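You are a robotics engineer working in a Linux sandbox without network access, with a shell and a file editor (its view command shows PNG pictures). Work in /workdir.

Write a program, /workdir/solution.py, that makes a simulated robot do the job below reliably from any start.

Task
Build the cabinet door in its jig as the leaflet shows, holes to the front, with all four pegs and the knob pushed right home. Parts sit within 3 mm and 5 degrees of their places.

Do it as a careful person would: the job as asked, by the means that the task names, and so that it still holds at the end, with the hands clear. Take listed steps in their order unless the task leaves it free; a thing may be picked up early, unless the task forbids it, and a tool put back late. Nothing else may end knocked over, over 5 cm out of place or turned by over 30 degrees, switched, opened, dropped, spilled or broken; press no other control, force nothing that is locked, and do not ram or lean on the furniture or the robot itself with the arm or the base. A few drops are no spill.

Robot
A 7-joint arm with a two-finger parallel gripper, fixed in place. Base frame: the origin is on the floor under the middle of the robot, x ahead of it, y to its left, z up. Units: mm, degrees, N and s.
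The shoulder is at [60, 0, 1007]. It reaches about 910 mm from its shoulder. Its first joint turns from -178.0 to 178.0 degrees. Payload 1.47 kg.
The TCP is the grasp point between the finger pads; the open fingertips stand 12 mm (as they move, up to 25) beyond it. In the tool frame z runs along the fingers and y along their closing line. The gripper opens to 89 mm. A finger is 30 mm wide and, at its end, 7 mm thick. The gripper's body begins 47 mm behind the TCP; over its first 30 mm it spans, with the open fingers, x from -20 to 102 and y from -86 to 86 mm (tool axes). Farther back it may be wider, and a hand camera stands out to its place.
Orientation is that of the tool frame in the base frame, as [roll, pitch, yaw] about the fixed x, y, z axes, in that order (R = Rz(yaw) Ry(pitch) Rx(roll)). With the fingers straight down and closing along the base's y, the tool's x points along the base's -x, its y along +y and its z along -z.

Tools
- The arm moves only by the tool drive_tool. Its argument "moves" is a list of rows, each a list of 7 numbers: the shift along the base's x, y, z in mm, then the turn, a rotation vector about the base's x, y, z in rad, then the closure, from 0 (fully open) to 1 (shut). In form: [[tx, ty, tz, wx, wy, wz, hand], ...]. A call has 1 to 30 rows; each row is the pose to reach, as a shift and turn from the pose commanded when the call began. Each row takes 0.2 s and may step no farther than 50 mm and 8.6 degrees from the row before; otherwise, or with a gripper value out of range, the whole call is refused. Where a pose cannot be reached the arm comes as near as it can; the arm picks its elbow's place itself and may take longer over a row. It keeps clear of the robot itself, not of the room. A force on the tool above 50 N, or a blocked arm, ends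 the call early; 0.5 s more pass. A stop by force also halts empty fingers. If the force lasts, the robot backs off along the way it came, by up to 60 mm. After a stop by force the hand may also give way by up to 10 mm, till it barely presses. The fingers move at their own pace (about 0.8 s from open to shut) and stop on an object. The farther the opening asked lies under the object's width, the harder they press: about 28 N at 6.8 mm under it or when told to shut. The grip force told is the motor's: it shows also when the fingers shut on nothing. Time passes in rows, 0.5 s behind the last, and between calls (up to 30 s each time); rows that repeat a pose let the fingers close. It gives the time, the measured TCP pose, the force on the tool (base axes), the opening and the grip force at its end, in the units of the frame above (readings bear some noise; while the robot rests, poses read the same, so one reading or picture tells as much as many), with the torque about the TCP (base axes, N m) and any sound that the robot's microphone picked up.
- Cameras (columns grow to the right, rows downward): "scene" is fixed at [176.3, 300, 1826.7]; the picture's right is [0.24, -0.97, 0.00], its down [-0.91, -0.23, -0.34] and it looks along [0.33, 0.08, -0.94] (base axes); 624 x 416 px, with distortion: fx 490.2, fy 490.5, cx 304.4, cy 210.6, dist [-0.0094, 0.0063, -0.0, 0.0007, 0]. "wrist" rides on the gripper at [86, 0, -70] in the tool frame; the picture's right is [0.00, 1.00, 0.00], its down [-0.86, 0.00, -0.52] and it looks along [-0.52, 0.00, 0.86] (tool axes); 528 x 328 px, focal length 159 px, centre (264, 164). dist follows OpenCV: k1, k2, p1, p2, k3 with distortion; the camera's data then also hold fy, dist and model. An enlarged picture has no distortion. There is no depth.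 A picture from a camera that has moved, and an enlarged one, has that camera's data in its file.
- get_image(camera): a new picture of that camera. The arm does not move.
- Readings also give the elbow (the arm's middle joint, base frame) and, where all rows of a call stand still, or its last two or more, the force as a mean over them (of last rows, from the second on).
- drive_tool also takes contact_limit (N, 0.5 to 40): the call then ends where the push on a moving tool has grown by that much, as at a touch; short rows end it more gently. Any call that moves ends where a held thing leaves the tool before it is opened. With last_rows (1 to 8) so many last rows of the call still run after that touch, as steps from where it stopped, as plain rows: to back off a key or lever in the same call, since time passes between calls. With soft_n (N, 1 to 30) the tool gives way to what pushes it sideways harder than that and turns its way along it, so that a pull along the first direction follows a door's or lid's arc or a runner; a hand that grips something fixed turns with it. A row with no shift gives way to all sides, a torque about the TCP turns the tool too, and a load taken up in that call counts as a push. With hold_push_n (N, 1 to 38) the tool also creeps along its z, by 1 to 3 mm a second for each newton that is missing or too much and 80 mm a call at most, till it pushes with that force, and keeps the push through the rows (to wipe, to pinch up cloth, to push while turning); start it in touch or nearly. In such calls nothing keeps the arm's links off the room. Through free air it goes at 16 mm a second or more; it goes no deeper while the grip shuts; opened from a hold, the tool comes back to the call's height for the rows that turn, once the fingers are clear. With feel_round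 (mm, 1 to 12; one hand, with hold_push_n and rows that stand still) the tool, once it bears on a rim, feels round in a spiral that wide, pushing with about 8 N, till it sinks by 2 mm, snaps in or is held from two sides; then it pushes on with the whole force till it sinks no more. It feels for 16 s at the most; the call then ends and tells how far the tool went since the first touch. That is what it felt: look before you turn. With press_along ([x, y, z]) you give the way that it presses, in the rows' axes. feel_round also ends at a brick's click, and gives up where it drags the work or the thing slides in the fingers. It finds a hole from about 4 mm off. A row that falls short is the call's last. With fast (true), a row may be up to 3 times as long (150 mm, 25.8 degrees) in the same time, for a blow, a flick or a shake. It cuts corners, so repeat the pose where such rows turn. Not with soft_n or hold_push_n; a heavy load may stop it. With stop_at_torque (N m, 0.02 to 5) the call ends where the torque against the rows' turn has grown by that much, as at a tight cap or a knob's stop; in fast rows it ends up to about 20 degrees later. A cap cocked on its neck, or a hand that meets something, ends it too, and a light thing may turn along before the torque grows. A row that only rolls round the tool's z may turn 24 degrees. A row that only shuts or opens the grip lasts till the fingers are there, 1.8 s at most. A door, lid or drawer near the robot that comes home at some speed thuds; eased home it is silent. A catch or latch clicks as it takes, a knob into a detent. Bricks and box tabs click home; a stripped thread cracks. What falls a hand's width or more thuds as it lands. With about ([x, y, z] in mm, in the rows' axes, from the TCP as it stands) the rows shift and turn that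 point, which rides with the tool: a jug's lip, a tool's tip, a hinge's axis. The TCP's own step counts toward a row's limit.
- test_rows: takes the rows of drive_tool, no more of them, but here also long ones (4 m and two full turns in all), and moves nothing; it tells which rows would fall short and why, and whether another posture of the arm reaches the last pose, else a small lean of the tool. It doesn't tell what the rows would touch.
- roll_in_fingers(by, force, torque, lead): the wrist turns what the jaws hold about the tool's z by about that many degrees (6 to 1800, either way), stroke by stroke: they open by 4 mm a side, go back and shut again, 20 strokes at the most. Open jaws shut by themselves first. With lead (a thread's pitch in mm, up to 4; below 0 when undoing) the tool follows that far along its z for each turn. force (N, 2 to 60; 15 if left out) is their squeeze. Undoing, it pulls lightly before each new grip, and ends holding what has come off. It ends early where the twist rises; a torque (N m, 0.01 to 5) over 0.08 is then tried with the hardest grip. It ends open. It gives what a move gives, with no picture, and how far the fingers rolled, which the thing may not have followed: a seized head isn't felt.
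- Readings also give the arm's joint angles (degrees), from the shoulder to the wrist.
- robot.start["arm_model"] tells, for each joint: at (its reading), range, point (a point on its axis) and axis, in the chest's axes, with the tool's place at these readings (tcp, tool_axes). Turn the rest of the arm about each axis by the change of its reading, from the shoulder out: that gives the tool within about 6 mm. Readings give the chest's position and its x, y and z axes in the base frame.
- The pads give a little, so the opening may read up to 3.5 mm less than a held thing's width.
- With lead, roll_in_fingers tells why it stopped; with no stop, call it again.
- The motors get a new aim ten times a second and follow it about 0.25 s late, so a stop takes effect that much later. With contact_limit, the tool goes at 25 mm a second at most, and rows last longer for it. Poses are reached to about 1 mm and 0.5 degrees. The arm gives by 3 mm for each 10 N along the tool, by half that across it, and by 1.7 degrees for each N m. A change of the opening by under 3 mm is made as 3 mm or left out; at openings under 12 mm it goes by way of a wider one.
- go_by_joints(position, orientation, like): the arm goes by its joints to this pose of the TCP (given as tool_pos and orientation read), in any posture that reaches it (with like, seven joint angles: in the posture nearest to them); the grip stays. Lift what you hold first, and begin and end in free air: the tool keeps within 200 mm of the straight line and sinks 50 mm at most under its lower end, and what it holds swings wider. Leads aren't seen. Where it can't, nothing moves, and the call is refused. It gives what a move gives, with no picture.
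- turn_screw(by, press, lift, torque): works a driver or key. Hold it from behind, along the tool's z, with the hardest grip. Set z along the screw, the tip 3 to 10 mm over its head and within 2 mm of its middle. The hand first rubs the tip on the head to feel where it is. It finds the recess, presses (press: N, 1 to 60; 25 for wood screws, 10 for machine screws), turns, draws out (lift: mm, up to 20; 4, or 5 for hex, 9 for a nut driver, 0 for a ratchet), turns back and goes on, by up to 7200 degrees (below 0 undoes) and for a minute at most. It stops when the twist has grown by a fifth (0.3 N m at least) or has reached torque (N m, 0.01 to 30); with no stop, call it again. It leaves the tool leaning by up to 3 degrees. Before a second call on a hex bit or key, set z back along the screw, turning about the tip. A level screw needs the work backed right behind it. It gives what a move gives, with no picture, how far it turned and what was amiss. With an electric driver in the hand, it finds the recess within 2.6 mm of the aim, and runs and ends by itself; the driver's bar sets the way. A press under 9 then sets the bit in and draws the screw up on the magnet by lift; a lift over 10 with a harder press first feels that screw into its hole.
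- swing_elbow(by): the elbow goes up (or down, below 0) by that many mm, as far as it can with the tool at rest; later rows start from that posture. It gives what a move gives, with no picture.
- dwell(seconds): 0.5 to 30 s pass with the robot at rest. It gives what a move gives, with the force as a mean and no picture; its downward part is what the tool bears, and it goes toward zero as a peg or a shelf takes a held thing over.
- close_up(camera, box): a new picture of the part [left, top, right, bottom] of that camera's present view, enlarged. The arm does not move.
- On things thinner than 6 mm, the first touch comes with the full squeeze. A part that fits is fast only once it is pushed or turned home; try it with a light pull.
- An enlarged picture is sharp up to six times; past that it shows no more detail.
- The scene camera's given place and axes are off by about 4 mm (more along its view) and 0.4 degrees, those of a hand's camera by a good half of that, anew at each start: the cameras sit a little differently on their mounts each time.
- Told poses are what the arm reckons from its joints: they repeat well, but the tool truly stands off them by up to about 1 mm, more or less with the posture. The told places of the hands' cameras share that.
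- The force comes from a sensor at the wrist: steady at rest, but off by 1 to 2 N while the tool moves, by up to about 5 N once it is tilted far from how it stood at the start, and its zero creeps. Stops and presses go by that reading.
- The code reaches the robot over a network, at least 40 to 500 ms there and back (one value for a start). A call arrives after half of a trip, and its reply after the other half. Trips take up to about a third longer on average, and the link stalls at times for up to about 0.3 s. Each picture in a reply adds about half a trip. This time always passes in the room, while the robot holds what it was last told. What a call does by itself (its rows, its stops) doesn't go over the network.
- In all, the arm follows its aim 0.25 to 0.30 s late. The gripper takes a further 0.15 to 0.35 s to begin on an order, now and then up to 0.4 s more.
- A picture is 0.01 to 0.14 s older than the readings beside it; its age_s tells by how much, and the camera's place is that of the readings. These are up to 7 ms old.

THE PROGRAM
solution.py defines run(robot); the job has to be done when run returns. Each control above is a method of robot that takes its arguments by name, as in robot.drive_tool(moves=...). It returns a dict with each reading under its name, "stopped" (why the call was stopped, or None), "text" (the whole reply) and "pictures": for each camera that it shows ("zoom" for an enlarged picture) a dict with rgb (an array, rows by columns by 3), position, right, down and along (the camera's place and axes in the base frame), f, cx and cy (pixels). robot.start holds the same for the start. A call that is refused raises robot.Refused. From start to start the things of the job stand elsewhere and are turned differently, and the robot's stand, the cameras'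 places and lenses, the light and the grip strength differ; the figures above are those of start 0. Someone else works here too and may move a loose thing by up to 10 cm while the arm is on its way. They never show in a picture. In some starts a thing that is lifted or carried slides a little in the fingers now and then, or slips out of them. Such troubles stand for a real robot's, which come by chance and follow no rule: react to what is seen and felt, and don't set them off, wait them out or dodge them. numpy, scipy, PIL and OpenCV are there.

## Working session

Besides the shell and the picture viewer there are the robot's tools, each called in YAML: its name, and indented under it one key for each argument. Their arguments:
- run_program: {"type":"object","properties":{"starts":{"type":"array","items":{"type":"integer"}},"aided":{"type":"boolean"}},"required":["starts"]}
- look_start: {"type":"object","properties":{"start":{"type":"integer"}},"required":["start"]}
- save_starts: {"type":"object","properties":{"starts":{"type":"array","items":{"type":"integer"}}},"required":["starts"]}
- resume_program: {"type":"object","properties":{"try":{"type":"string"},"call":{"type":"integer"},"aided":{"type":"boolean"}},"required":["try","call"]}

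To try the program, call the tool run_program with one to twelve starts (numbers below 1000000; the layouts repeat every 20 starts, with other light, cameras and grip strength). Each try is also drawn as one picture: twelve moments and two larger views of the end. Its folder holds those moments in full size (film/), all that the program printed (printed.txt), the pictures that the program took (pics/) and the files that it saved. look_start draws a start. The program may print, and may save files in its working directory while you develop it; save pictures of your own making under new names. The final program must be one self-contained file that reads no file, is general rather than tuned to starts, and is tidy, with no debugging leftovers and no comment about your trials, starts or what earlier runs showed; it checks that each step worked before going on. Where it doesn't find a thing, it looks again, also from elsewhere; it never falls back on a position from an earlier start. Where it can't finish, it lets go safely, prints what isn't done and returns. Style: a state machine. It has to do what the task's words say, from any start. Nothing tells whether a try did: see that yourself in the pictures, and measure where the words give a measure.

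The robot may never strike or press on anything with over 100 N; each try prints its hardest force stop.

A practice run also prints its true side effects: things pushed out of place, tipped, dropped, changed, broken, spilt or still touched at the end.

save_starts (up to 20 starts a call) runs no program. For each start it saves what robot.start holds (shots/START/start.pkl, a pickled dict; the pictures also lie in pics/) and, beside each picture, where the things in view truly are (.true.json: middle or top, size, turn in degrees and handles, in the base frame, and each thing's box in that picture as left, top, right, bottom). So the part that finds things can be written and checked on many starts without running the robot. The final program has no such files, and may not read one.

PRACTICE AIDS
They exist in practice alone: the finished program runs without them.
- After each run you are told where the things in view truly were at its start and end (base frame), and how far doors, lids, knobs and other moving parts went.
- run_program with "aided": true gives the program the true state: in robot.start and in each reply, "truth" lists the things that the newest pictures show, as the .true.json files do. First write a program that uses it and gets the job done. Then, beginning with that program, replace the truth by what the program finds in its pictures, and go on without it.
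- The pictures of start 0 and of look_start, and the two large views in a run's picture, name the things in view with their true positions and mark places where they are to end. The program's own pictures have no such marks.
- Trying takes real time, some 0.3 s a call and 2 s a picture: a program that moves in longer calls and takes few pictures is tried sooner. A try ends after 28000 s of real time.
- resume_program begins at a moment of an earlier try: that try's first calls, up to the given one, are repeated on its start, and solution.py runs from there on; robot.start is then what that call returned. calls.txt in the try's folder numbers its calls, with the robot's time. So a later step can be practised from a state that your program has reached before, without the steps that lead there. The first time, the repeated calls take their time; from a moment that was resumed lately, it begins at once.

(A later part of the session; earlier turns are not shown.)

```bash
cd /workdir && cat src/10_geom.py src/20_solids.py src/25_kit.py src/30_fit.py
```

```text
import copy
import functools
import itertools
from dataclasses import dataclass

import cv2
import numpy as np
from scipy import linalg, ndimage
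from scipy.spatial import ConvexHull
from scipy.spatial.transform import Rotation


# ---------------------------------------------------------------------------
# Poses: 4 x 4 matrices, in mm; angles in degrees
# ---------------------------------------------------------------------------

X, Y, Z = np.eye(3)


def shift(x=0.0, y=0.0, z=0.0):
    pose = np.eye(4)
    pose[:3, 3] = x, y, z
    return pose


def turn(axis, degrees):
    return nudge([0, 0, 0, *(np.asarray(axis) * degrees)])


def nudge(six):
    """The pose of a shift (first three) and a rotation vector (last three)."""
    pose = shift(*six[:3])
    pose[:3, :3] = cv2.Rodrigues(np.radians(np.array(six[3:], float)))[0]
    return pose


def six_of(pose):
    return np.r_[pose[:3, 3], Rotation.from_matrix(pose[:3, :3]).as_rotvec(degrees=True)]


def inv(pose):
    back = np.eye(4)
    back[:3, :3] = pose[:3, :3].T
    back[:3, 3] = -pose[:3, :3].T @ pose[:3, 3]
    return back


def apply(pose, points):
    return np.asarray(points) @ pose[:3, :3].T + pose[:3, 3]


def frame(x, y, z, origin):
    pose = shift(*origin)
    pose[:3, :3] = Rotation.from_matrix(np.column_stack([x, y, z])).as_matrix()
    return pose


def unit(vector):
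    return vector / np.maximum(np.linalg.norm(vector, axis=-1, keepdims=True), 1e-9)


def heading(vector):
    return np.degrees(np.arctan2(vector[1], vector[0]))


def apart(a, b):
    """How far two poses are from each other, in mm and in degrees."""
    six = six_of(inv(a) @ b)
    return np.linalg.norm(six[:3]), np.linalg.norm(six[3:])


# ---------------------------------------------------------------------------
# Shapes: convex solids, and the edges that a camera sees of them
# ---------------------------------------------------------------------------

class Solid:
    """The convex hull of some corners."""

    def __init__(self, corners):
        hull = ConvexHull(corners)
        self.planes = np.unique(hull.equations.round(5), axis=0)
        edges, sides = [], []
        for face, others in enumerate(hull.neighbors):
            for k, other in enumerate(others):
                normals = hull.equations[[face, other], :3]
                if face < other and normals[0] @ normals[1] < 0.9999:
                    edges.append(hull.points[np.delete(hull.simplices[face], k)])
                    sides.append(normals)
        self.edges, self.sides = np.array(edges), np.array(sides)

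    def distance(self, points):
        """About how far points lie outside; below zero inside."""
        return (points @ self.planes[:, :3].T + self.planes[:, 3]).max(axis=-1)

    def hides(self, eye, points, margin):
        at_eye = self.planes[:, :3] @ eye + self.planes[:, 3] - margin
        at_end = points @ self.planes[:, :3].T + self.planes[:, 3] - margin
        crossing = at_eye / (at_eye - at_end + 1e-12)
        enter = np.where(at_eye > 0, np.where(at_end > 0, 2.0, crossing), 0.0).max(axis=1)
        leave = np.where((at_eye <= 0) & (at_end > 0), crossing, 1.0).min(axis=1)
        return (enter > 0) & (enter < leave)


def box_corners(x, y, z):
    return np.array(list(itertools.product(x, y, z)), float)


def box(x, y, z):
    return Solid(box_corners(x, y, z))


def span(size, middle=0.0):
    return np.array([middle - size / 2, middle + size / 2])


def bevelled(x, y, z, inset, rise):
    """A box that is bevelled round its face at z[1]."""
    narrower = np.array([inset, -inset])
    brim = z[1] - np.sign(z[1] - z[0]) * rise
    return Solid(np.vstack([box_corners(x, y, [z[0], brim]),
                            box_corners(x + narrower, y + narrower, [z[1]])]))


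def loop(points):
    return np.stack([points, np.roll(points, -1, axis=0)], axis=1)


def rectangle(x, y, z):
    return loop(box_corners(x, y, z)[[0, 1, 3, 2]])


def ring(radius, y, count=24):
    angles = np.arange(count) * 2 * np.pi / count
    return np.column_stack([radius * np.cos(angles), np.full(count, y), radius * np.sin(angles)])


def spread_along(edges, counts):
    """So many points on each edge, and the edge's direction at each."""
    edge = np.repeat(np.arange(len(edges)), counts)
    share = (np.arange(len(edge)) - (np.cumsum(counts) - counts)[edge] + 0.5) / counts[edge]
    runs = edges[edge, 1] - edges[edge, 0]
    return edges[edge, 0] + share[:, None] * runs, unit(runs)


class Shape:
    """Solids, and lines on their faces such as the rims of holes."""

    def __init__(self, solids, lines=(), wood=None):
        self.solids, self.wood = solids, wood
        self.edges = np.concatenate([solid.edges for solid in solids] + list(lines))
        self.sides = np.concatenate([solid.sides for solid in solids] + [0 * line for line in lines])
        self.crease = np.sum(self.sides[:, 0] * self.sides[:, 1], axis=1) < 0.94
        self.lengths = np.linalg.norm(self.edges[:, 1] - self.edges[:, 0], axis=1)
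        self.corners = np.unique(self.edges.reshape(-1, 3), axis=0)
        self.low, self.high = self.corners.min(axis=0), self.corners.max(axis=0)
        self.radius = np.linalg.norm(self.corners, axis=1).max()
        self.skin = np.vstack([self.corners, spread_along(self.edges, (self.lengths / 4).astype(int))[0],
                               [solid.edges.mean(axis=(0, 1)) for solid in solids]])

    def marks(self, spacing, eye):
        """Points on the edges that face an eye, and the edges' directions there."""
        facing = np.einsum('esk,ek->es', self.sides, eye - self.edges[:, 0]) >= 0
        shown = np.where(self.crease, facing.any(axis=1), facing[:, 0] != facing[:, 1])
        counts = np.maximum(1, np.round((self.lengths[shown] / spacing) ** 0.8))
        return spread_along(self.edges[shown], counts.astype(int))

    def distance(self, points, enough):
        """About how far the nearest of some points lies outside, up to `enough`."""
        near = points[np.all((points > self.low - enough) & (points < self.high + enough), axis=1)]
        return min([enough] + [solid.distance(near).min() for solid in self.solids if len(near)])

    def hides(self, eye, points, margin):
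        hidden = np.zeros(len(points), bool)
        for solid in self.solids:
            hidden |= solid.hides(eye, points, margin)
        return hidden


class Thing:
    """A shape at a pose."""

    def __init__(self, shape, pose):
        self.shape, self.pose = shape, pose

    @property
    def place(self):
        return self.pose[:3, 3]

    @property
    def corners(self):
        return apply(self.pose, self.shape.corners)

    def hides(self, eye, points, margin=-0.08):
        back = inv(self.pose)
        eye, points = apply(back, eye), apply(back, points)
        near = np.linalg.norm(np.cross(unit(points - eye), eye), axis=1) < self.shape.radius + 5
        hidden = np.zeros(len(points), bool)
        if near.any():
            hidden[near] = self.shape.hides(eye, points[near], margin)
        return hidden

    def clearance(self, others, enough):
        """About how far the nearest of other things is, up to `enough`; below zero if they overlap."""
        for other in others:
            if np.linalg.norm(other.place - self.place) < self.shape.radius + other.shape.radius + enough:
                relative = inv(self.pose) @ other.pose
                enough = self.shape.distance(apply(relative, other.shape.skin), enough)
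                enough = other.shape.distance(apply(inv(relative), self.shape.skin), enough)
        return enough


# ---------------------------------------------------------------------------
# The kit. Each part has the axes of the finished door: x to the right,
# y from the front to the back, z up. Fixtures have their origin on the bench.
# ---------------------------------------------------------------------------

BENCH_TOP = 740.0
RAIL_X = 127.5          # end rails and peg holes, from the middle of a stile
PANEL_X = RAIL_X / 2
HOLE_Z = 7.5            # peg holes, from the middle of a stile toward its groove
KNOB_HOLE = np.array([70.0, 0.0, 4.5])
FACE = -9.5             # the door's front
SIDES = (-1, 1)

# Kinds of wood: the ranges of their warmth and redness over those of the grey bench.
PLYWOOD = np.array([[25, 70], [-12, 20]])
PALE_WOOD = np.array([[13, 34], [-3, 6]])
DARK_WOOD = np.array([[14, 60], [4.5, 20]])


def jig_shape():
    solids = [box(span(330), [-40, 45], [0, 40])]
    for side in SIDES:
        solids += [bevelled(span(40, 60 * side), span(18, -19), [40, 64], 2, 3),
                   bevelled(span(40, 60 * side), span(30, 25), [40, 80], 2, 3),
                   bevelled(span(14, 158 * side), span(40), [40, 56], 2, 3)]
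    return Shape(solids, wood=PLYWOOD)


def stile_shape(groove_side, more_lines=()):
    holes = [rectangle(span(8.7, RAIL_X * side), [FACE], span(8.7, HOLE_Z * groove_side)) for side in SIDES]
    groove = rectangle(span(283), span(7), [22.5 * groove_side])
    return Shape([box(span(300), span(19), span(45))], [groove, *holes, *more_lines], PALE_WOOD)


def rail_shape(groove_sides, holed):
    tenons = [bevelled(span(27), span(6), [55 * end, 83 * end], 1.5, 3) for end in SIDES]
    lines = []
    for side in groove_sides:
        lines.append(rectangle([22.5 * side], span(7), span(110))[::2])
        lines += [rectangle([22.5 * side, 14.5 * side], span(7), [55 * end])[1:] for end in SIDES]
    if holed:
        lines += [rectangle(span(9.3), [3 * side], span(9.3, 70 * end)) for side in SIDES for end in SIDES]
    return Shape([box(span(45), span(19), span(110)), *tenons], lines, PALE_WOOD)


def turned(*profile):
    return Solid(np.vstack([ring(radius, y) for radius, y in profile]))


JIG = jig_shape()
RAIL_RACK = Shape([box(span(80), span(220), [0, 34])], wood=PLYWOOD)
PANEL_RACK = Shape([box(span(120), span(120), [0, 26])], wood=PLYWOOD)
TRAY = Shape([box(span(210), span(40), [0, 8]), box([-105, 45], span(16), [8, 22]),
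              box([60, 105], span(40), [8, 24])], [loop(ring(5, 24, 12)[:, [0, 2, 1]] + 82.5 * X)], PLYWOOD)
HINGE_STILE = stile_shape(1)
KNOB_STILE = stile_shape(-1, [loop(ring(4.6, FACE, 12) + KNOB_HOLE)])
END_RAIL = rail_shape([1], holed=True)
MIDDLE_RAIL = rail_shape(SIDES, holed=False)
PANEL = Shape([box(span(96.4), span(6), span(125))], wood=PALE_WOOD)
PEG = Shape([Solid(np.vstack([box_corners(span(8), span(30), span(8)),
                              box_corners(span(5.3), span(34), span(5.3))]))], wood=DARK_WOOD)
KNOB = Shape([turned((8.2, -20.5), (14, -16.5), (14, -7.5), (7.3, -3.5)), turned((7.3, -3.5), (7.3, 4.5)),
              turned((7.3, 4.5), (9, 8.5)), turned((4.25, 8.5), (4.25, 19.3), (3.2, 20.5))],
             wood=DARK_WOOD)

# The holes and grooves that tell a part's sides apart: (middle, outward direction, direction across).
HOLLOWS = {
    HINGE_STILE: [([x, FACE, HOLE_Z], -Y, X) for x in (-RAIL_X, RAIL_X)]
    + [([x, 0, 22.5], Z, Y) for x in (-RAIL_X, 0, RAIL_X)],
    KNOB_STILE: [([x, FACE, -HOLE_Z], -Y, X) for x in (-RAIL_X, RAIL_X)] + [(KNOB_HOLE + FACE * Y, -Y, X)]
    + [([x, 0, -22.5], -Z, Y) for x in (-RAIL_X, 0, RAIL_X)],
    END_RAIL: [([22.5, 0, z], X, Y) for z in (-30, 0, 30)]}


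# ---------------------------------------------------------------------------
# Measuring: fitting shapes to the edges in pictures
# ---------------------------------------------------------------------------

def doubt(mm, degrees, pivot=np.eye(4)):
    """The doubt about a pose: standard deviations along and about the axes of a pivot on it."""
    axes, lever = pivot[:3, :3], np.cross(pivot[:3, 3], pivot[:3, :3].T).T
    return np.block([[axes * mm, np.radians(lever * degrees)], [0 * axes, axes * degrees]])


class Mount:
    """What is learnt about a camera: how it sits off its told pose, and the tint that it gives to grey."""

    def __init__(self):
        self.pose, self.grey = np.eye(4), np.zeros(2)


class View:
    """A picture with its camera and the robot's parts that stood in the way."""

    def __init__(self, picture, mount, robot_parts=()):
        self.rgb = np.asarray(picture['rgb'])
        self.image = 100 * np.log(cv2.GaussianBlur(self.rgb.astype(np.float32), (0, 0), 0.7) + 25)
        self.told = frame(picture['right'], picture['down'], picture['along'], picture['position'])
        self.mount, self.robot_parts = mount, list(robot_parts)
        self.focal = np.array([picture['f'], picture.get('fy', picture['f'])])
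        self.centre = np.array([picture['cx'], picture['cy']])
        self.size = np.array(self.rgb.shape[1::-1])
        slope = np.linalg.norm(np.gradient(cv2.blur(self.image, (1, 7))[::4], axis=1), axis=2)
        self.grain = max(0.4, float(np.median(slope)))

    @property
    def pose(self):
        return self.told @ self.mount.pose

    def tints(self):
        """The warmth and the redness of each pixel."""
        return cv2.GaussianBlur(self.image @ np.float32([[1, 1], [0, -2], [-1, 1]]), (0, 0), 1.0)

    def likeness(self, wood):
        """How much each pixel looks like a kind of wood, from 0 to 1."""
        tints = self.tints - self.mount.grey
        beyond = np.abs(tints - tints.clip(*wood.T)) / [6, 2.5]
        return (1 - beyond.max(axis=2)).clip(0, 1).astype(np.float32)

    def project(self, points):
        """Pixels (counted from the picture's corner) and depths of points."""
        local = apply(inv(self.pose), points)
        depth = np.maximum(local[..., 2], 1e-3)
        return local[..., :2] / depth[..., None] * self.focal + self.centre, depth

    def shows(self, points, things, border=6):
        pixels, depth = self.project(points)
        seen = (depth > 15) & np.all((pixels > border) & (pixels < self.size - border), axis=1)
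        for thing in list(things) + self.robot_parts:
            if seen.any():
                seen[seen] = ~thing.hides(self.pose[:3, 3], points[seen])
        return seen

    def read(self, image, pixels):
        """An image's values at these pixels; zero outside it."""
        count = pixels.size // 2
        grid = np.resize((pixels - 0.5).clip(-1e4, 1e4).astype(np.float32), (count // 1000 + 1, 1000, 2))
        values = cv2.remap(image, grid, None, cv2.INTER_LINEAR).reshape(-1, *image.shape[2:])
        return values[:count].reshape(pixels.shape[:-1] + image.shape[2:])


class Trace:
    """The edges that a view shows within `reach` mm across each visible edge of a thing."""

    PEAKS = 6

    def __init__(self, view, thing, things, reach):
        self.view, self.thing = view, thing
        eye = apply(inv(thing.pose), view.pose[:3, 3])
        spacing = np.clip(5 * np.linalg.norm(eye) / view.focal[0], thing.shape.radius / 100, 8)
        marks, ways = thing.shape.marks(spacing, eye)
        seen = view.shows(apply(thing.pose, marks), [thing] + [t for t in things if t is not thing])
        self.marks, ways = marks[seen], ways[seen]
        self.count = len(self.marks)
        if not self.count:
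            return
        self.pixels, depth = view.project(apply(thing.pose, self.marks))
        along = unit(view.project(apply(thing.pose, self.marks + 0.1 * ways))[0] - self.pixels)
        self.across = along[:, ::-1] * [1, -1]
        self.scale = view.focal[0] / depth                   # pixels a mm
        self.blur = np.hypot(0.45, 0.1 * self.scale)         # pixels by which a true edge may be off
        self._find_peaks(along, np.clip(reach * self.scale, 3, 110))

    def _find_peaks(self, along, reach):
        steps = np.arange(-int(reach.max()) - 3, int(reach.max()) + 4)
        lines = self.pixels[:, None] + steps[:, None] * self.across[:, None]
        profile = np.mean([self.view.read(self.view.image, lines + k * along[:, None])
                           for k in (-3, -1.5, 0, 1.5, 3)], axis=0)
        slope = np.linalg.norm(np.gradient(profile, axis=1), axis=2)
        usable = (np.abs(steps) <= reach[:, None]) & np.all((lines > 4) & (lines < self.view.size - 4), axis=2)
        peaks = slope * (slope == ndimage.maximum_filter1d(slope, 5, axis=1)) * usable
        best = np.argsort(-peaks, axis=1)[:, :self.PEAKS]
        rows = np.arange(self.count)[:, None]
        left, top, right = (slope[rows, (best + k).clip(0, len(steps) - 1)] for k in (-1, 0, 1))
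        self.offsets = steps[best] + np.clip(0.5 * (right - left) / (2 * top - left - right + 1e-6), -0.5, 0.5)
        contrast = peaks[rows, best] / self.view.grain
        self.strengths = np.clip(np.log(contrast / 2 + 1e-6) / 2, 0, 1) ** 0.7

    def misses(self):
        """How far each edge found lies from where the present poses put it, in pixels."""
        pixels = self.view.project(apply(self.thing.pose, self.marks))[0]
        return self.offsets - np.sum((pixels - self.pixels) * self.across, axis=1)[:, None]

    def slopes(self, unknown):
        """How the edges move in the picture as a thing or a mount is nudged."""
        relative = inv(self.view.pose) @ self.thing.pose
        local = apply(relative, self.marks)
        pull = np.column_stack([self.across, -np.sum(self.across * local[:, :2], axis=1) / local[:, 2]])
        pull *= self.scale[:, None]
        if unknown is self.view.mount:
            return -np.hstack([pull, np.radians(np.cross(local, pull))])
        pull = pull @ relative[:3, :3]
        return np.hstack([pull, np.radians(np.cross(self.marks, pull))]) * (unknown is self.thing)


class Fit:
    """The edges of some things in some views, as a linear problem in the unknown poses.

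    `doubts` gives the doubt about each unknown."""

    def __init__(self, views, traced, things, doubts, reach):
        self.doubts, self.support = doubts, 0.0
        traces = [Trace(view, thing, things, reach) for view in views for thing in traced]
        traces = [trace for trace in traces if trace.count]
        self.count = sum(trace.count for trace in traces)
        if not self.count:
            return
        self.misses = np.vstack([trace.misses() for trace in traces])
        self.strengths = np.vstack([trace.strengths for trace in traces])
        self.scale = np.concatenate([trace.scale for trace in traces])
        self.blur = np.concatenate([trace.blur for trace in traces])
        self.slopes = np.vstack([np.hstack([trace.slopes(unknown) @ spread
                                            for unknown, spread in doubts.items()]) for trace in traces])

    def _match(self, guesses, slack):
        """For each guess and mark: the weight and the miss of the edge that suits it best."""
        width = np.hypot(self.blur, slack * self.scale)
        moved = guesses @ self.slopes.T
        weights = self.strengths * np.exp(-0.25 * ((self.misses - moved[..., None]) / width[:, None]) ** 2)
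        return weights.max(axis=2), self.misses[np.arange(self.count), weights.argmax(axis=2)], width

    def settle(self, guesses, slacks, prior):
        """Draw each guess to the edges near it; return the best one."""
        for slack in slacks:
            weights, misses, width = self._match(guesses, slack)
            weighted = (self.slopes * (0.25 * weights / width ** 2)[..., None]).transpose(0, 2, 1)
            normal = weighted @ self.slopes + np.eye(len(prior))
            guesses = np.linalg.solve(normal, weighted @ misses[..., None] + prior[:, None])[..., 0]
        weights = self._match(guesses, 0)[0]
        best = np.argmax(weights.sum(axis=1) - 0.5 * np.sum((guesses - prior) ** 2, axis=1))
        told = self.slopes / self.blur[:, None]
        least = linalg.eigvalsh(told.T * weights[best] @ told + 0.5 * np.eye(len(prior)),
                                told.T @ told + np.eye(len(prior)))[0]
        self.support = (2 * weights[best].mean() + least) / 3
        self.covariance = np.linalg.inv(normal[best])
        return guesses[best]

    def search(self, slack):
        """The best of many guesses from all over the range of doubt."""
        guesses = np.random.default_rng(0).normal(size=(600, self.slopes.shape[1]))
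        guesses[0] = 0
        scores = np.concatenate([self._match(some, slack)[0].sum(axis=1) for some in np.split(guesses, 20)])
        chosen = guesses[np.r_[0, np.argsort(-scores)[:14]]]
        return self.settle(chosen, slack * np.array([1.5, 1, 1, 0.7, 0.5, 0.35, 0.2, 0.1, 0, 0]), guesses[0])

    def adopt(self, guess):
        for (unknown, spread), six in zip(self.doubts.items(), guess.reshape(-1, 6)):
            unknown.pose = unknown.pose @ nudge(spread @ six)


def measure(views, traced, things, doubts, reach):
    """Move the unknowns till the traced things fit the views; `things` may hide them.

    Returns the last fit, whose `support` is the share of the edges that were found."""
    done = np.zeros(6 * len(doubts))
    for stage, width in enumerate([reach, min(reach, 2.5), 1.0]):
        fit = Fit(views, traced, things, doubts, width)
        if fit.count < 8:
            break
        if stage == 0:
            guess = fit.search(reach / 8)
        else:
            guess = fit.settle(0 * done[None], width * np.array([0.2, 0.1, 0.05, 0, 0]), -done)
        fit.adopt(guess)
        done += guess
    return fit
```

```bash
cd /workdir && cat src/32_spot.py src/35_hand.py src/37_leaflet.py src/40_kin.py src/50_arm.py
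```

```text
# ---------------------------------------------------------------------------
# Searching: where on the bench a shape lies
# ---------------------------------------------------------------------------

BEARINGS = 12


def patch(pose, x, y):
    """A level area on which things may lie."""
    return Thing(Shape([box(x, y, [-1, 0])]), pose)


def resting(shape, pose):
    """The pose raised or lowered till the shape lies on the plane z = 0."""
    return shift(z=-apply(pose, shape.corners)[:, 2].min()) @ pose


def edge_maps(view, leeway):
    """For each of some bearings: how clear an edge of that bearing runs within `leeway` pixels."""
    slopes = np.stack(np.gradient(view.image, axis=(1, 0)), axis=-1)
    xx, xy, yy = (cv2.GaussianBlur(np.sum(slopes[..., a] * slopes[..., b], axis=2), (0, 0), 0.8)
                  for a, b in ((0, 0), (0, 1), (1, 1)))
    contrast = np.sqrt(np.hypot(xx - yy, 2 * xy)) / view.grain
    clear = np.clip(np.log(contrast / 2 + 1e-6) / 1.5, 0, 1) * (contrast >= cv2.blur(contrast, (5, 5)))
    twice = np.arctan2(-2 * xy, yy - xx)
    disc = cv2.getStructuringElement(cv2.MORPH_ELLIPSE, (2 * leeway + 1,) * 2)
    maps = [clear * np.cos(twice - 2 * np.pi * k / BEARINGS).clip(0) ** 4 for k in range(BEARINGS)]
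    return np.array([cv2.GaussianBlur(cv2.dilate(one, disc), (0, 0), 0.7 * leeway) for one in maps])


def spot(view, shape, rests, area):
    """Yield (score, pose) for the likely poses of a shape, the best first.

    `rests` are the ways in which it can be turned, but for its yaw, when it lies on the thing `area`."""
    eye = view.pose[:3, 3]
    pixel = np.linalg.norm(area.corners.mean(axis=0) - eye) / view.focal[0]
    step = max(2 * pixel, np.clip(shape.radius / 25, 1.5, 4))
    edges, likeness = edge_maps(view, max(1, round(step / pixel / 2))), view.likeness(shape.wood)
    xs, ys = (np.arange(area.shape.low[k], area.shape.high[k], step) for k in (0, 1))
    grid = apply(area.pose, np.stack(np.meshgrid(xs, ys, 0), axis=-1).reshape(-1, 3))
    found = []
    for rest in rests:
        rest = resting(shape, rest)
        zenith = apply(inv(rest), 1e5 * Z)
        marks, ways = shape.marks(shape.radius / 12, zenith)
        shown = ~shape.hides(zenith, marks, -0.1)
        marks, ways = marks[shown], ways[shown]
        weights = 1 / np.sum((ways @ ways.T) ** 4, axis=1)      # each direction counts alike
        chosen = np.unique(np.searchsorted(np.cumsum(weights), np.linspace(0.005, 0.995, 70) * weights.sum()))
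        marks, ways = marks[chosen], ways[chosen]
        weights = 1 / np.sum((ways @ ways.T) ** 4, axis=1)
        places = grid[view.read(likeness, view.project(grid + Z * apply(rest, marks)[:, 2].mean())[0]) > 0.4]
        inner = (0.7 * marks + 0.3 * marks.mean(axis=0))[::max(1, len(marks) // 14)]
        for yaw in np.arange(0, 360, np.degrees(1.5 * step / np.ptp(apply(rest, marks), axis=0).max() * 2)):
            pose = turn(Z, yaw) @ rest
            colour = view.read(likeness, view.project(places[:, None] + apply(pose, inner))[0]).mean(axis=1)
            kept, colour = places[colour > 0.5], colour[colour > 0.5]
            if not len(kept):
                continue
            pixels = view.project(kept[:, None] + apply(pose, marks))[0]
            runs = view.project(kept[:, None] + apply(pose, marks + ways))[0] - pixels
            bearings = np.round(np.arctan2(runs[..., 1], runs[..., 0]) * BEARINGS / np.pi).astype(int)
            cells = pixels.clip(0, view.size - 1).astype(int)
            scores = colour * (edges[bearings % BEARINGS, cells[..., 1], cells[..., 0]] @ weights) / weights.sum()
            found += [(scores[k], shift(*kept[k]) @ pose) for k in np.argsort(-scores)[:60] if scores[k] > 0.2]
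    found.sort(key=lambda entry: -entry[0])
    poses = np.array([pose for _, pose in found])
    fresh = np.ones(len(found), bool)
    for k, (score, pose) in enumerate(found):
        if fresh[k]:
            yield score, pose
            fresh &= ((np.linalg.norm(poses[:, :3, 3] - pose[:3, 3], axis=1) > 2.5 * step)
                      | (np.sum(poses[:, :3, :3] * pose[:3, :3], axis=(1, 2)) < 2.8))


# ---------------------------------------------------------------------------
# The hand, in tool axes
# ---------------------------------------------------------------------------

FULL_GAP = 88.8


def fingertip(gap):
    """How far the fingertips stand beyond the TCP: they swing on 55 mm links."""
    return np.sqrt(55 ** 2 - (gap / 2 - 8.9) ** 2) - 30.04


@functools.lru_cache(maxsize=None)
def hand_shape(gap):
    tip, pad = fingertip(gap), gap / 2
    solids = [Solid(np.vstack([box_corners(span(42), span(106), [-45]),
                               box_corners(span(70), span(110), [-125])])),
              Solid(np.vstack([ring(44, z, 8)[:, [0, 2, 1]] for z in (-125, -300)])),
              Solid(np.vstack([box_corners([72, 108], span(28), [-62, -98]),
                               box_corners([36], span(12), [-125])]))]
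    for side in SIDES:
        solids += [box(span(31), [side * pad, side * (pad + 7)], [tip - 46, tip]),
                   box(span(18), [side * (pad + 7), side * (pad + 13)], [tip - 46, tip - 8]),
                   Solid(np.vstack([box_corners(span(30), [side * (pad + 4), side * (pad + 18)], [tip - 40]),
                                    box_corners(span(30), [side * 14, side * (0.6 * pad + 58)], [-62, -95])]))]
    return Shape(solids)


def downward(yaw=0.0, tilt=0.0):
    """The hand pointing down with its camera toward -y, then tilted to point toward +y, then yawed."""
    return turn(Z, yaw) @ turn(X, tilt) @ frame(-Y, -X, -Z, [0, 0, 0])


# ---------------------------------------------------------------------------
# The parts' kinds, and the leaflet's steps
# ---------------------------------------------------------------------------

class Grip:
    """The tool's pose on a part: `point` lies `depth` behind the fingertips and `aside` from their middle."""

    def __init__(self, point, attitude, width, depth, aside=0.0):
        self.width = width
        self.pose = shift(*point) @ attitude @ shift(-aside, 0, depth - fingertip(width))


@dataclass(eq=False)
class Kind:
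    shape: Shape
    symmetries: list        # turns that leave it as it is
    rests: list             # turns in which it lies still
    grips: list             # grips in which it can be fitted, the best first
    way: np.ndarray         # the direction in which it goes in
    mouths: tuple           # how far from its seat it has to enter an opening


@dataclass(eq=False)
class Step:
    name: str
    kind: Kind
    seat: np.ndarray        # the part's pose on the jig
    part: Thing = None      # the part that sits there


def turns(axis, count):
    return [turn(axis, 360 * k / count) for k in range(count)]


def top_grips(top, width, places):
    return [Grip([x, 0, top], downward(yaw), width, depth)
            for depth in (22, 13) for yaw in (-90, 90) for x in places]


UPRIGHT = np.eye(4)
HALF_TURNS = [UPRIGHT, turn(Z, 180), turn(X, 180), turn(Y, 180)]
KNOB_LEAN = 17.6        # how far the stem of a lying knob points down

HINGE_STILES = Kind(HINGE_STILE, [UPRIGHT], turns(X, 4), top_grips(22.5, 19, (0, 18, -18)), -Z, (40,))
KNOB_STILES = Kind(KNOB_STILE, [UPRIGHT], turns(X, 4), top_grips(22.5, 19, (0, 18, -18)), -Z, (28,))
END_RAILS = Kind(END_RAIL, turns(X, 2), [turn(X, 90)], top_grips(55, 19, [0]), -Z, (28,))
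MIDDLE_RAILS = Kind(MIDDLE_RAIL, HALF_TURNS, [turn(X, 90)], top_grips(55, 19, [0]), -Z, (28,))
PANELS = Kind(PANEL, HALF_TURNS, [turn(X, 90)],
              [Grip([0, 0, 62.5], downward(yaw, tilt), 6, depth) for depth in (36, 22)
               for tilt in (0, 15, 30) for yaw in (-90, 90)], -Z, (146, 118))
PEGS = Kind(PEG, [end @ roll for end in turns(Z, 2) for roll in turns(Y, 4)], [UPRIGHT],
            [Grip([0, -1, z], downward(0, 25), 8, 0, -15) for z in np.arange(-2, 3.6, 0.5)], Y, (15,))
KNOBS = Kind(KNOB, turns(Y, 24), [turn(X, -KNOB_LEAN), turn(X, 90)],
             [Grip([0, -12, 0], downward(0, tilt), 28, 8, aside) for aside in (-2, -9)
              for tilt in (KNOB_LEAN, 30, 45)], Y, (12,))


def leaflet():
    """The steps, in their order."""
    return [Step('hinge stile', HINGE_STILES, shift(0, 0, 62.5)),
            Step('left rail', END_RAILS, shift(-RAIL_X, 0, 140)),
            Step('middle rail', MIDDLE_RAILS, shift(0, 0, 140)),
            Step('right rail', END_RAILS, shift(RAIL_X, 0, 140) @ turn(Z, 180)),
            Step('left panel', PANELS, shift(-PANEL_X, 0, 139.5)),
            Step('right panel', PANELS, shift(PANEL_X, 0, 139.5)),
            Step('knob stile', KNOB_STILES, shift(0, 0, 217.5)),
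            Step('lower left peg', PEGS, shift(-RAIL_X, -11.5, 70)),
            Step('lower right peg', PEGS, shift(RAIL_X, -11.5, 70)),
            Step('upper left peg', PEGS, shift(-RAIL_X, -11.5, 210)),
            Step('upper right peg', PEGS, shift(RAIL_X, -11.5, 210)),
            Step('knob', KNOBS, shift(70, -18, 222))]


# ---------------------------------------------------------------------------
# The arm's kinematics
# ---------------------------------------------------------------------------

class Kinematics:
    EASE = np.array([0.1, 0.1, 1.0, 0.1, 0.45, 0.1, 0.05])    # dislike of each joint's departure
    EASY = np.array([0.0, 20.0, 0.0, 100.0, 0.0, 50.0, 0.0])
    STRAIGHT = 23.0                                           # the elbow's reading at full stretch

    def __init__(self, start):
        model = start['arm_model']
        chest = frame(*start['chest axes'], start['chest position'])
        self.at = np.array(model['at'])
        self.low, self.high = np.array(model['range']).T
        self.low[3] = self.STRAIGHT
        self.points = apply(chest, model['point'])
        self.axes = unit(np.array(model['axis'])) @ chest[:3, :3].T
        self.tool = chest @ frame(*model['tool_axes'], model['tcp'])

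    def forward(self, joints):
        """The tool's pose, and a point and the axis of each joint."""
        pose, points, axes = np.eye(4), [], []
        for point, axis, angle in zip(self.points, self.axes, joints - self.at):
            points.append(apply(pose, point))
            axes.append(pose[:3, :3] @ axis)
            step = turn(axis, angle)
            step[:3, 3] = point - step[:3, :3] @ point
            pose = pose @ step
        return pose @ self.tool, np.array(points), np.array(axes)

    def strain(self, joints):
        """Residuals that grow in awkward postures and near the joints' ends, and their slopes."""
        over = joints - np.clip(joints, self.low + 22, self.high - 22)
        residuals = np.r_[self.EASE * (joints - self.EASY), 3 * over]
        return residuals, np.vstack([np.diag(self.EASE), np.diag(3.0 * (over != 0))])

    def solve(self, goal, joints, relax=True):
        """A posture for a pose: the easiest found from these joints, or else the nearest; or None."""
        joints = np.array(joints, float)
        for _ in range(40):
            pose, points, axes = self.forward(joints)
            miss = np.r_[goal[:3, 3] - pose[:3, 3], 5 * six_of(goal @ inv(pose))[3:]]
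            slopes = np.vstack([np.radians(np.cross(axes, pose[:3, 3] - points)).T, 5 * axes.T])
            residuals, eases = self.strain(joints)
            residuals *= relax
            normal = 30 * slopes.T @ slopes + eases.T @ eases + 0.5 * np.eye(7)
            step = np.linalg.solve(normal, 30 * slopes.T @ miss - eases.T @ residuals)
            size = np.abs(step).max()
            joints += step * min(1.0, 25 / max(size, 1e-9))
            if size < 0.2:
                break
        room = np.minimum(joints - self.low, self.high - joints).min()
        return joints if room > (4 if relax else -8) and np.linalg.norm(miss) < 3 else None

    def postures(self, goal):
        """(cost, joints) of the postures that reach a pose, the easiest first."""
        bearing = heading(apply(goal, [0, 0, -200]) - self.points[0])
        found = []
        for roll in (-120, 120):
            joints = self.solve(goal, [bearing, 20, 0, 100, 0, 50, roll])
            if joints is not None and all(np.abs(joints - other).max() > 10 for _, other in found):
                found.append((np.linalg.norm(self.strain(joints)[0]), joints))
        return sorted(found, key=lambda entry: entry[0])


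# ---------------------------------------------------------------------------
# Moving and looking
# ---------------------------------------------------------------------------

class Trouble(Exception):
    """A step did not work."""


class Arm:
    """The robot's moves. `aim` is the pose commanded, `pose` the pose measured."""

    def __init__(self, robot):
        self.robot, self.kinematics = robot, Kinematics(robot.start)
        self.note(robot.start)
        self.aim = self.pose
        self.closure = 0.0
        self.held = None        # the thing in the fingers
        self.in_hand = None     # its pose in tool axes

    def note(self, reply):
        self.pose = shift(*reply['tool_pos'])
        self.pose[:3, :3] = Rotation.from_euler('xyz', reply['orientation'], degrees=True).as_matrix()
        self.joints, self.force = np.array(reply['joint angles']), np.array(reply['ft_force'])
        self.gap = reply['finger_gap']

    def call(self, control, **arguments):
        try:
            return getattr(self.robot, control)(**arguments)
        except self.robot.Refused as refusal:
            raise Trouble(f'{control} was refused: {refusal}') from None

    def _arrive(self, reply, goal):
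        """Take in a move's reply; tell whether the move ran to its end."""
        self.note(reply)
        touched = 'as much as was asked' in (reply['stopped'] or '')
        if touched:
            way = six_of(inv(self.aim) @ goal)
            share = six_of(inv(self.aim) @ self.pose)[:3] @ way[:3] / max(way[:3] @ way[:3], 1e-6)
            self.aim = self.aim @ nudge(share * way)
        elif reply['stopped'] or 'out of reach' in reply['text']:
            self.aim = self.pose
            raise Trouble(reply['stopped'] or 'a pose is out of reach')
        else:
            self.aim = goal
        if self.held:
            self.held.pose = self.pose @ self.in_hand
        return not touched

    def drive(self, goal, pace=25.0, limit=None):
        """Go straight to a pose at `pace` mm a row; False if a touch of `limit` N ended the move."""
        while True:
            distance, angle = apart(self.aim, goal)
            count = max(1, int(np.ceil(max(distance / pace, angle / 6))))
            end = self.aim @ nudge(six_of(inv(self.aim) @ goal) * min(1, 30 / count))
            way = np.r_[end[:3, 3] - self.aim[:3, 3], np.radians(six_of(end @ inv(self.aim))[3:])]
            shares = np.linspace(0, 1, min(count, 30) + 1)[1:]
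            rows = [[*(way * share).tolist(), self.closure] for share in shares]
            options = {'contact_limit': float(limit)} if limit else {}
            if not self._arrive(self.call('drive_tool', moves=rows, **options), end):
                return False
            if count <= 30:
                return True

    def swing(self, goal, joints):
        angles = Rotation.from_matrix(goal[:3, :3]).as_euler('xyz', degrees=True)
        self._arrive(self.call('go_by_joints', position=goal[:3, 3].tolist(), orientation=angles.tolist(),
                               like=joints.tolist()), goal)

    def set_gap(self, gap):
        closure = float(np.clip(1 - gap / FULL_GAP, 0, 1))
        if closure != self.closure:
            self.closure = closure
            self.drive(self.aim)

    def hand(self, pose=None, gap=None):
        return Thing(hand_shape(round(self.gap if gap is None else gap)), self.pose if pose is None else pose)

    def links(self, joints):
        """Rough hulls of the upper arm, the forearm and the wrist."""
        pose, points, axes = self.kinematics.forward(joints)
        knees = [points[1], points[3], points[4] - 300 * axes[4], points[4], apply(pose, [0, 0, -250])]
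        lump = 62 * unit(np.vstack([box_corners(SIDES, SIDES, SIDES), np.eye(3), -np.eye(3)]))
        return Thing(Shape([Solid(np.vstack([a + lump, b + lump])) for a, b in zip(knees, knees[1:])]), np.eye(4))

    def clearance(self, poses, things, enough):
        """The least clearance of the hand and what it holds at these poses."""
        for pose in poses:
            enough = self.hand(pose).clearance(things, enough)
            if self.held:
                enough = Thing(self.held.shape, pose @ self.in_hand).clearance(things, enough)
            if enough < 0:
                break
        return enough

    def travel(self, goal, things):
        """Go to a pose through free air: up, across by the joints, and down, as low as things allow."""
        postures = self.kinematics.postures(goal)
        if not postures:
            raise Trouble('a pose is out of reach')
        _, final = min(postures, key=lambda entry: entry[0] + 0.06 * np.abs(entry[1] - self.joints).max())
        heights = sorted([self.aim[2, 3], goal[2, 3]])
        for height in np.r_[heights[0], heights[1] + np.arange(0, 331, 30)]:
            ends = [shift(z=max(0, height - pose[2, 3])) @ pose for pose in (self.aim, goal)]
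            first = self.kinematics.solve(ends[0], self.joints, relax=False)
            last = self.kinematics.solve(ends[1], final, relax=False)
            if first is None or last is None:
                continue
            path = np.linspace(first, last, 3 + int(np.abs((last - first) * [3, 3, 2, 2, 1, 1, 1]).max() / 7))
            if self.clearance([self.kinematics.forward(joints)[0] for joints in path], things, 14) >= 14:
                break
        else:
            raise Trouble('there is no free way')
        if apart(self.aim, ends[0])[0] > 1:
            self.drive(ends[0])
        self.swing(ends[1], last)
        if apart(self.aim, goal)[0] > 1:
            self.drive(goal, 15)


class Eyes:
    def __init__(self, robot, arm):
        self.arm = arm
        self.mounts = {'wrist': Mount(), 'scene': Mount()}
        self.whole = {name: View(robot.start['pictures'][name], mount) for name, mount in self.mounts.items()}
        self.on_hand = inv(arm.pose) @ self.whole['wrist'].told

    def look(self, camera, points, border=8.0):
        """An enlarged picture of these points and `border` mm round them."""
        whole = self.whole[camera]
        in_the_way = [self.arm.hand()]
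        if camera == 'wrist':
            whole.told = self.arm.pose @ self.on_hand
        else:
            in_the_way.append(self.arm.links(self.arm.joints))
        pixels, depth = whole.project(np.asarray(points, float))
        room = border * whole.focal[0] / np.maximum(depth[:, None], 50)
        low = (pixels - room).min(axis=0).clip(0, whole.size)
        high = (pixels + room).max(axis=0).clip(0, whole.size)
        half = whole.size / 2 * np.clip(((high - low) / whole.size).max(), 1 / 6, 0.99)
        middle = np.clip((low + high) / 2, half, whole.size - half)
        frame_box = np.r_[middle - half, middle + half].round().astype(int).tolist()
        picture = self.arm.call('close_up', camera=camera, box=frame_box)['pictures']['zoom']
        return View(picture, self.mounts[camera], in_the_way)
```

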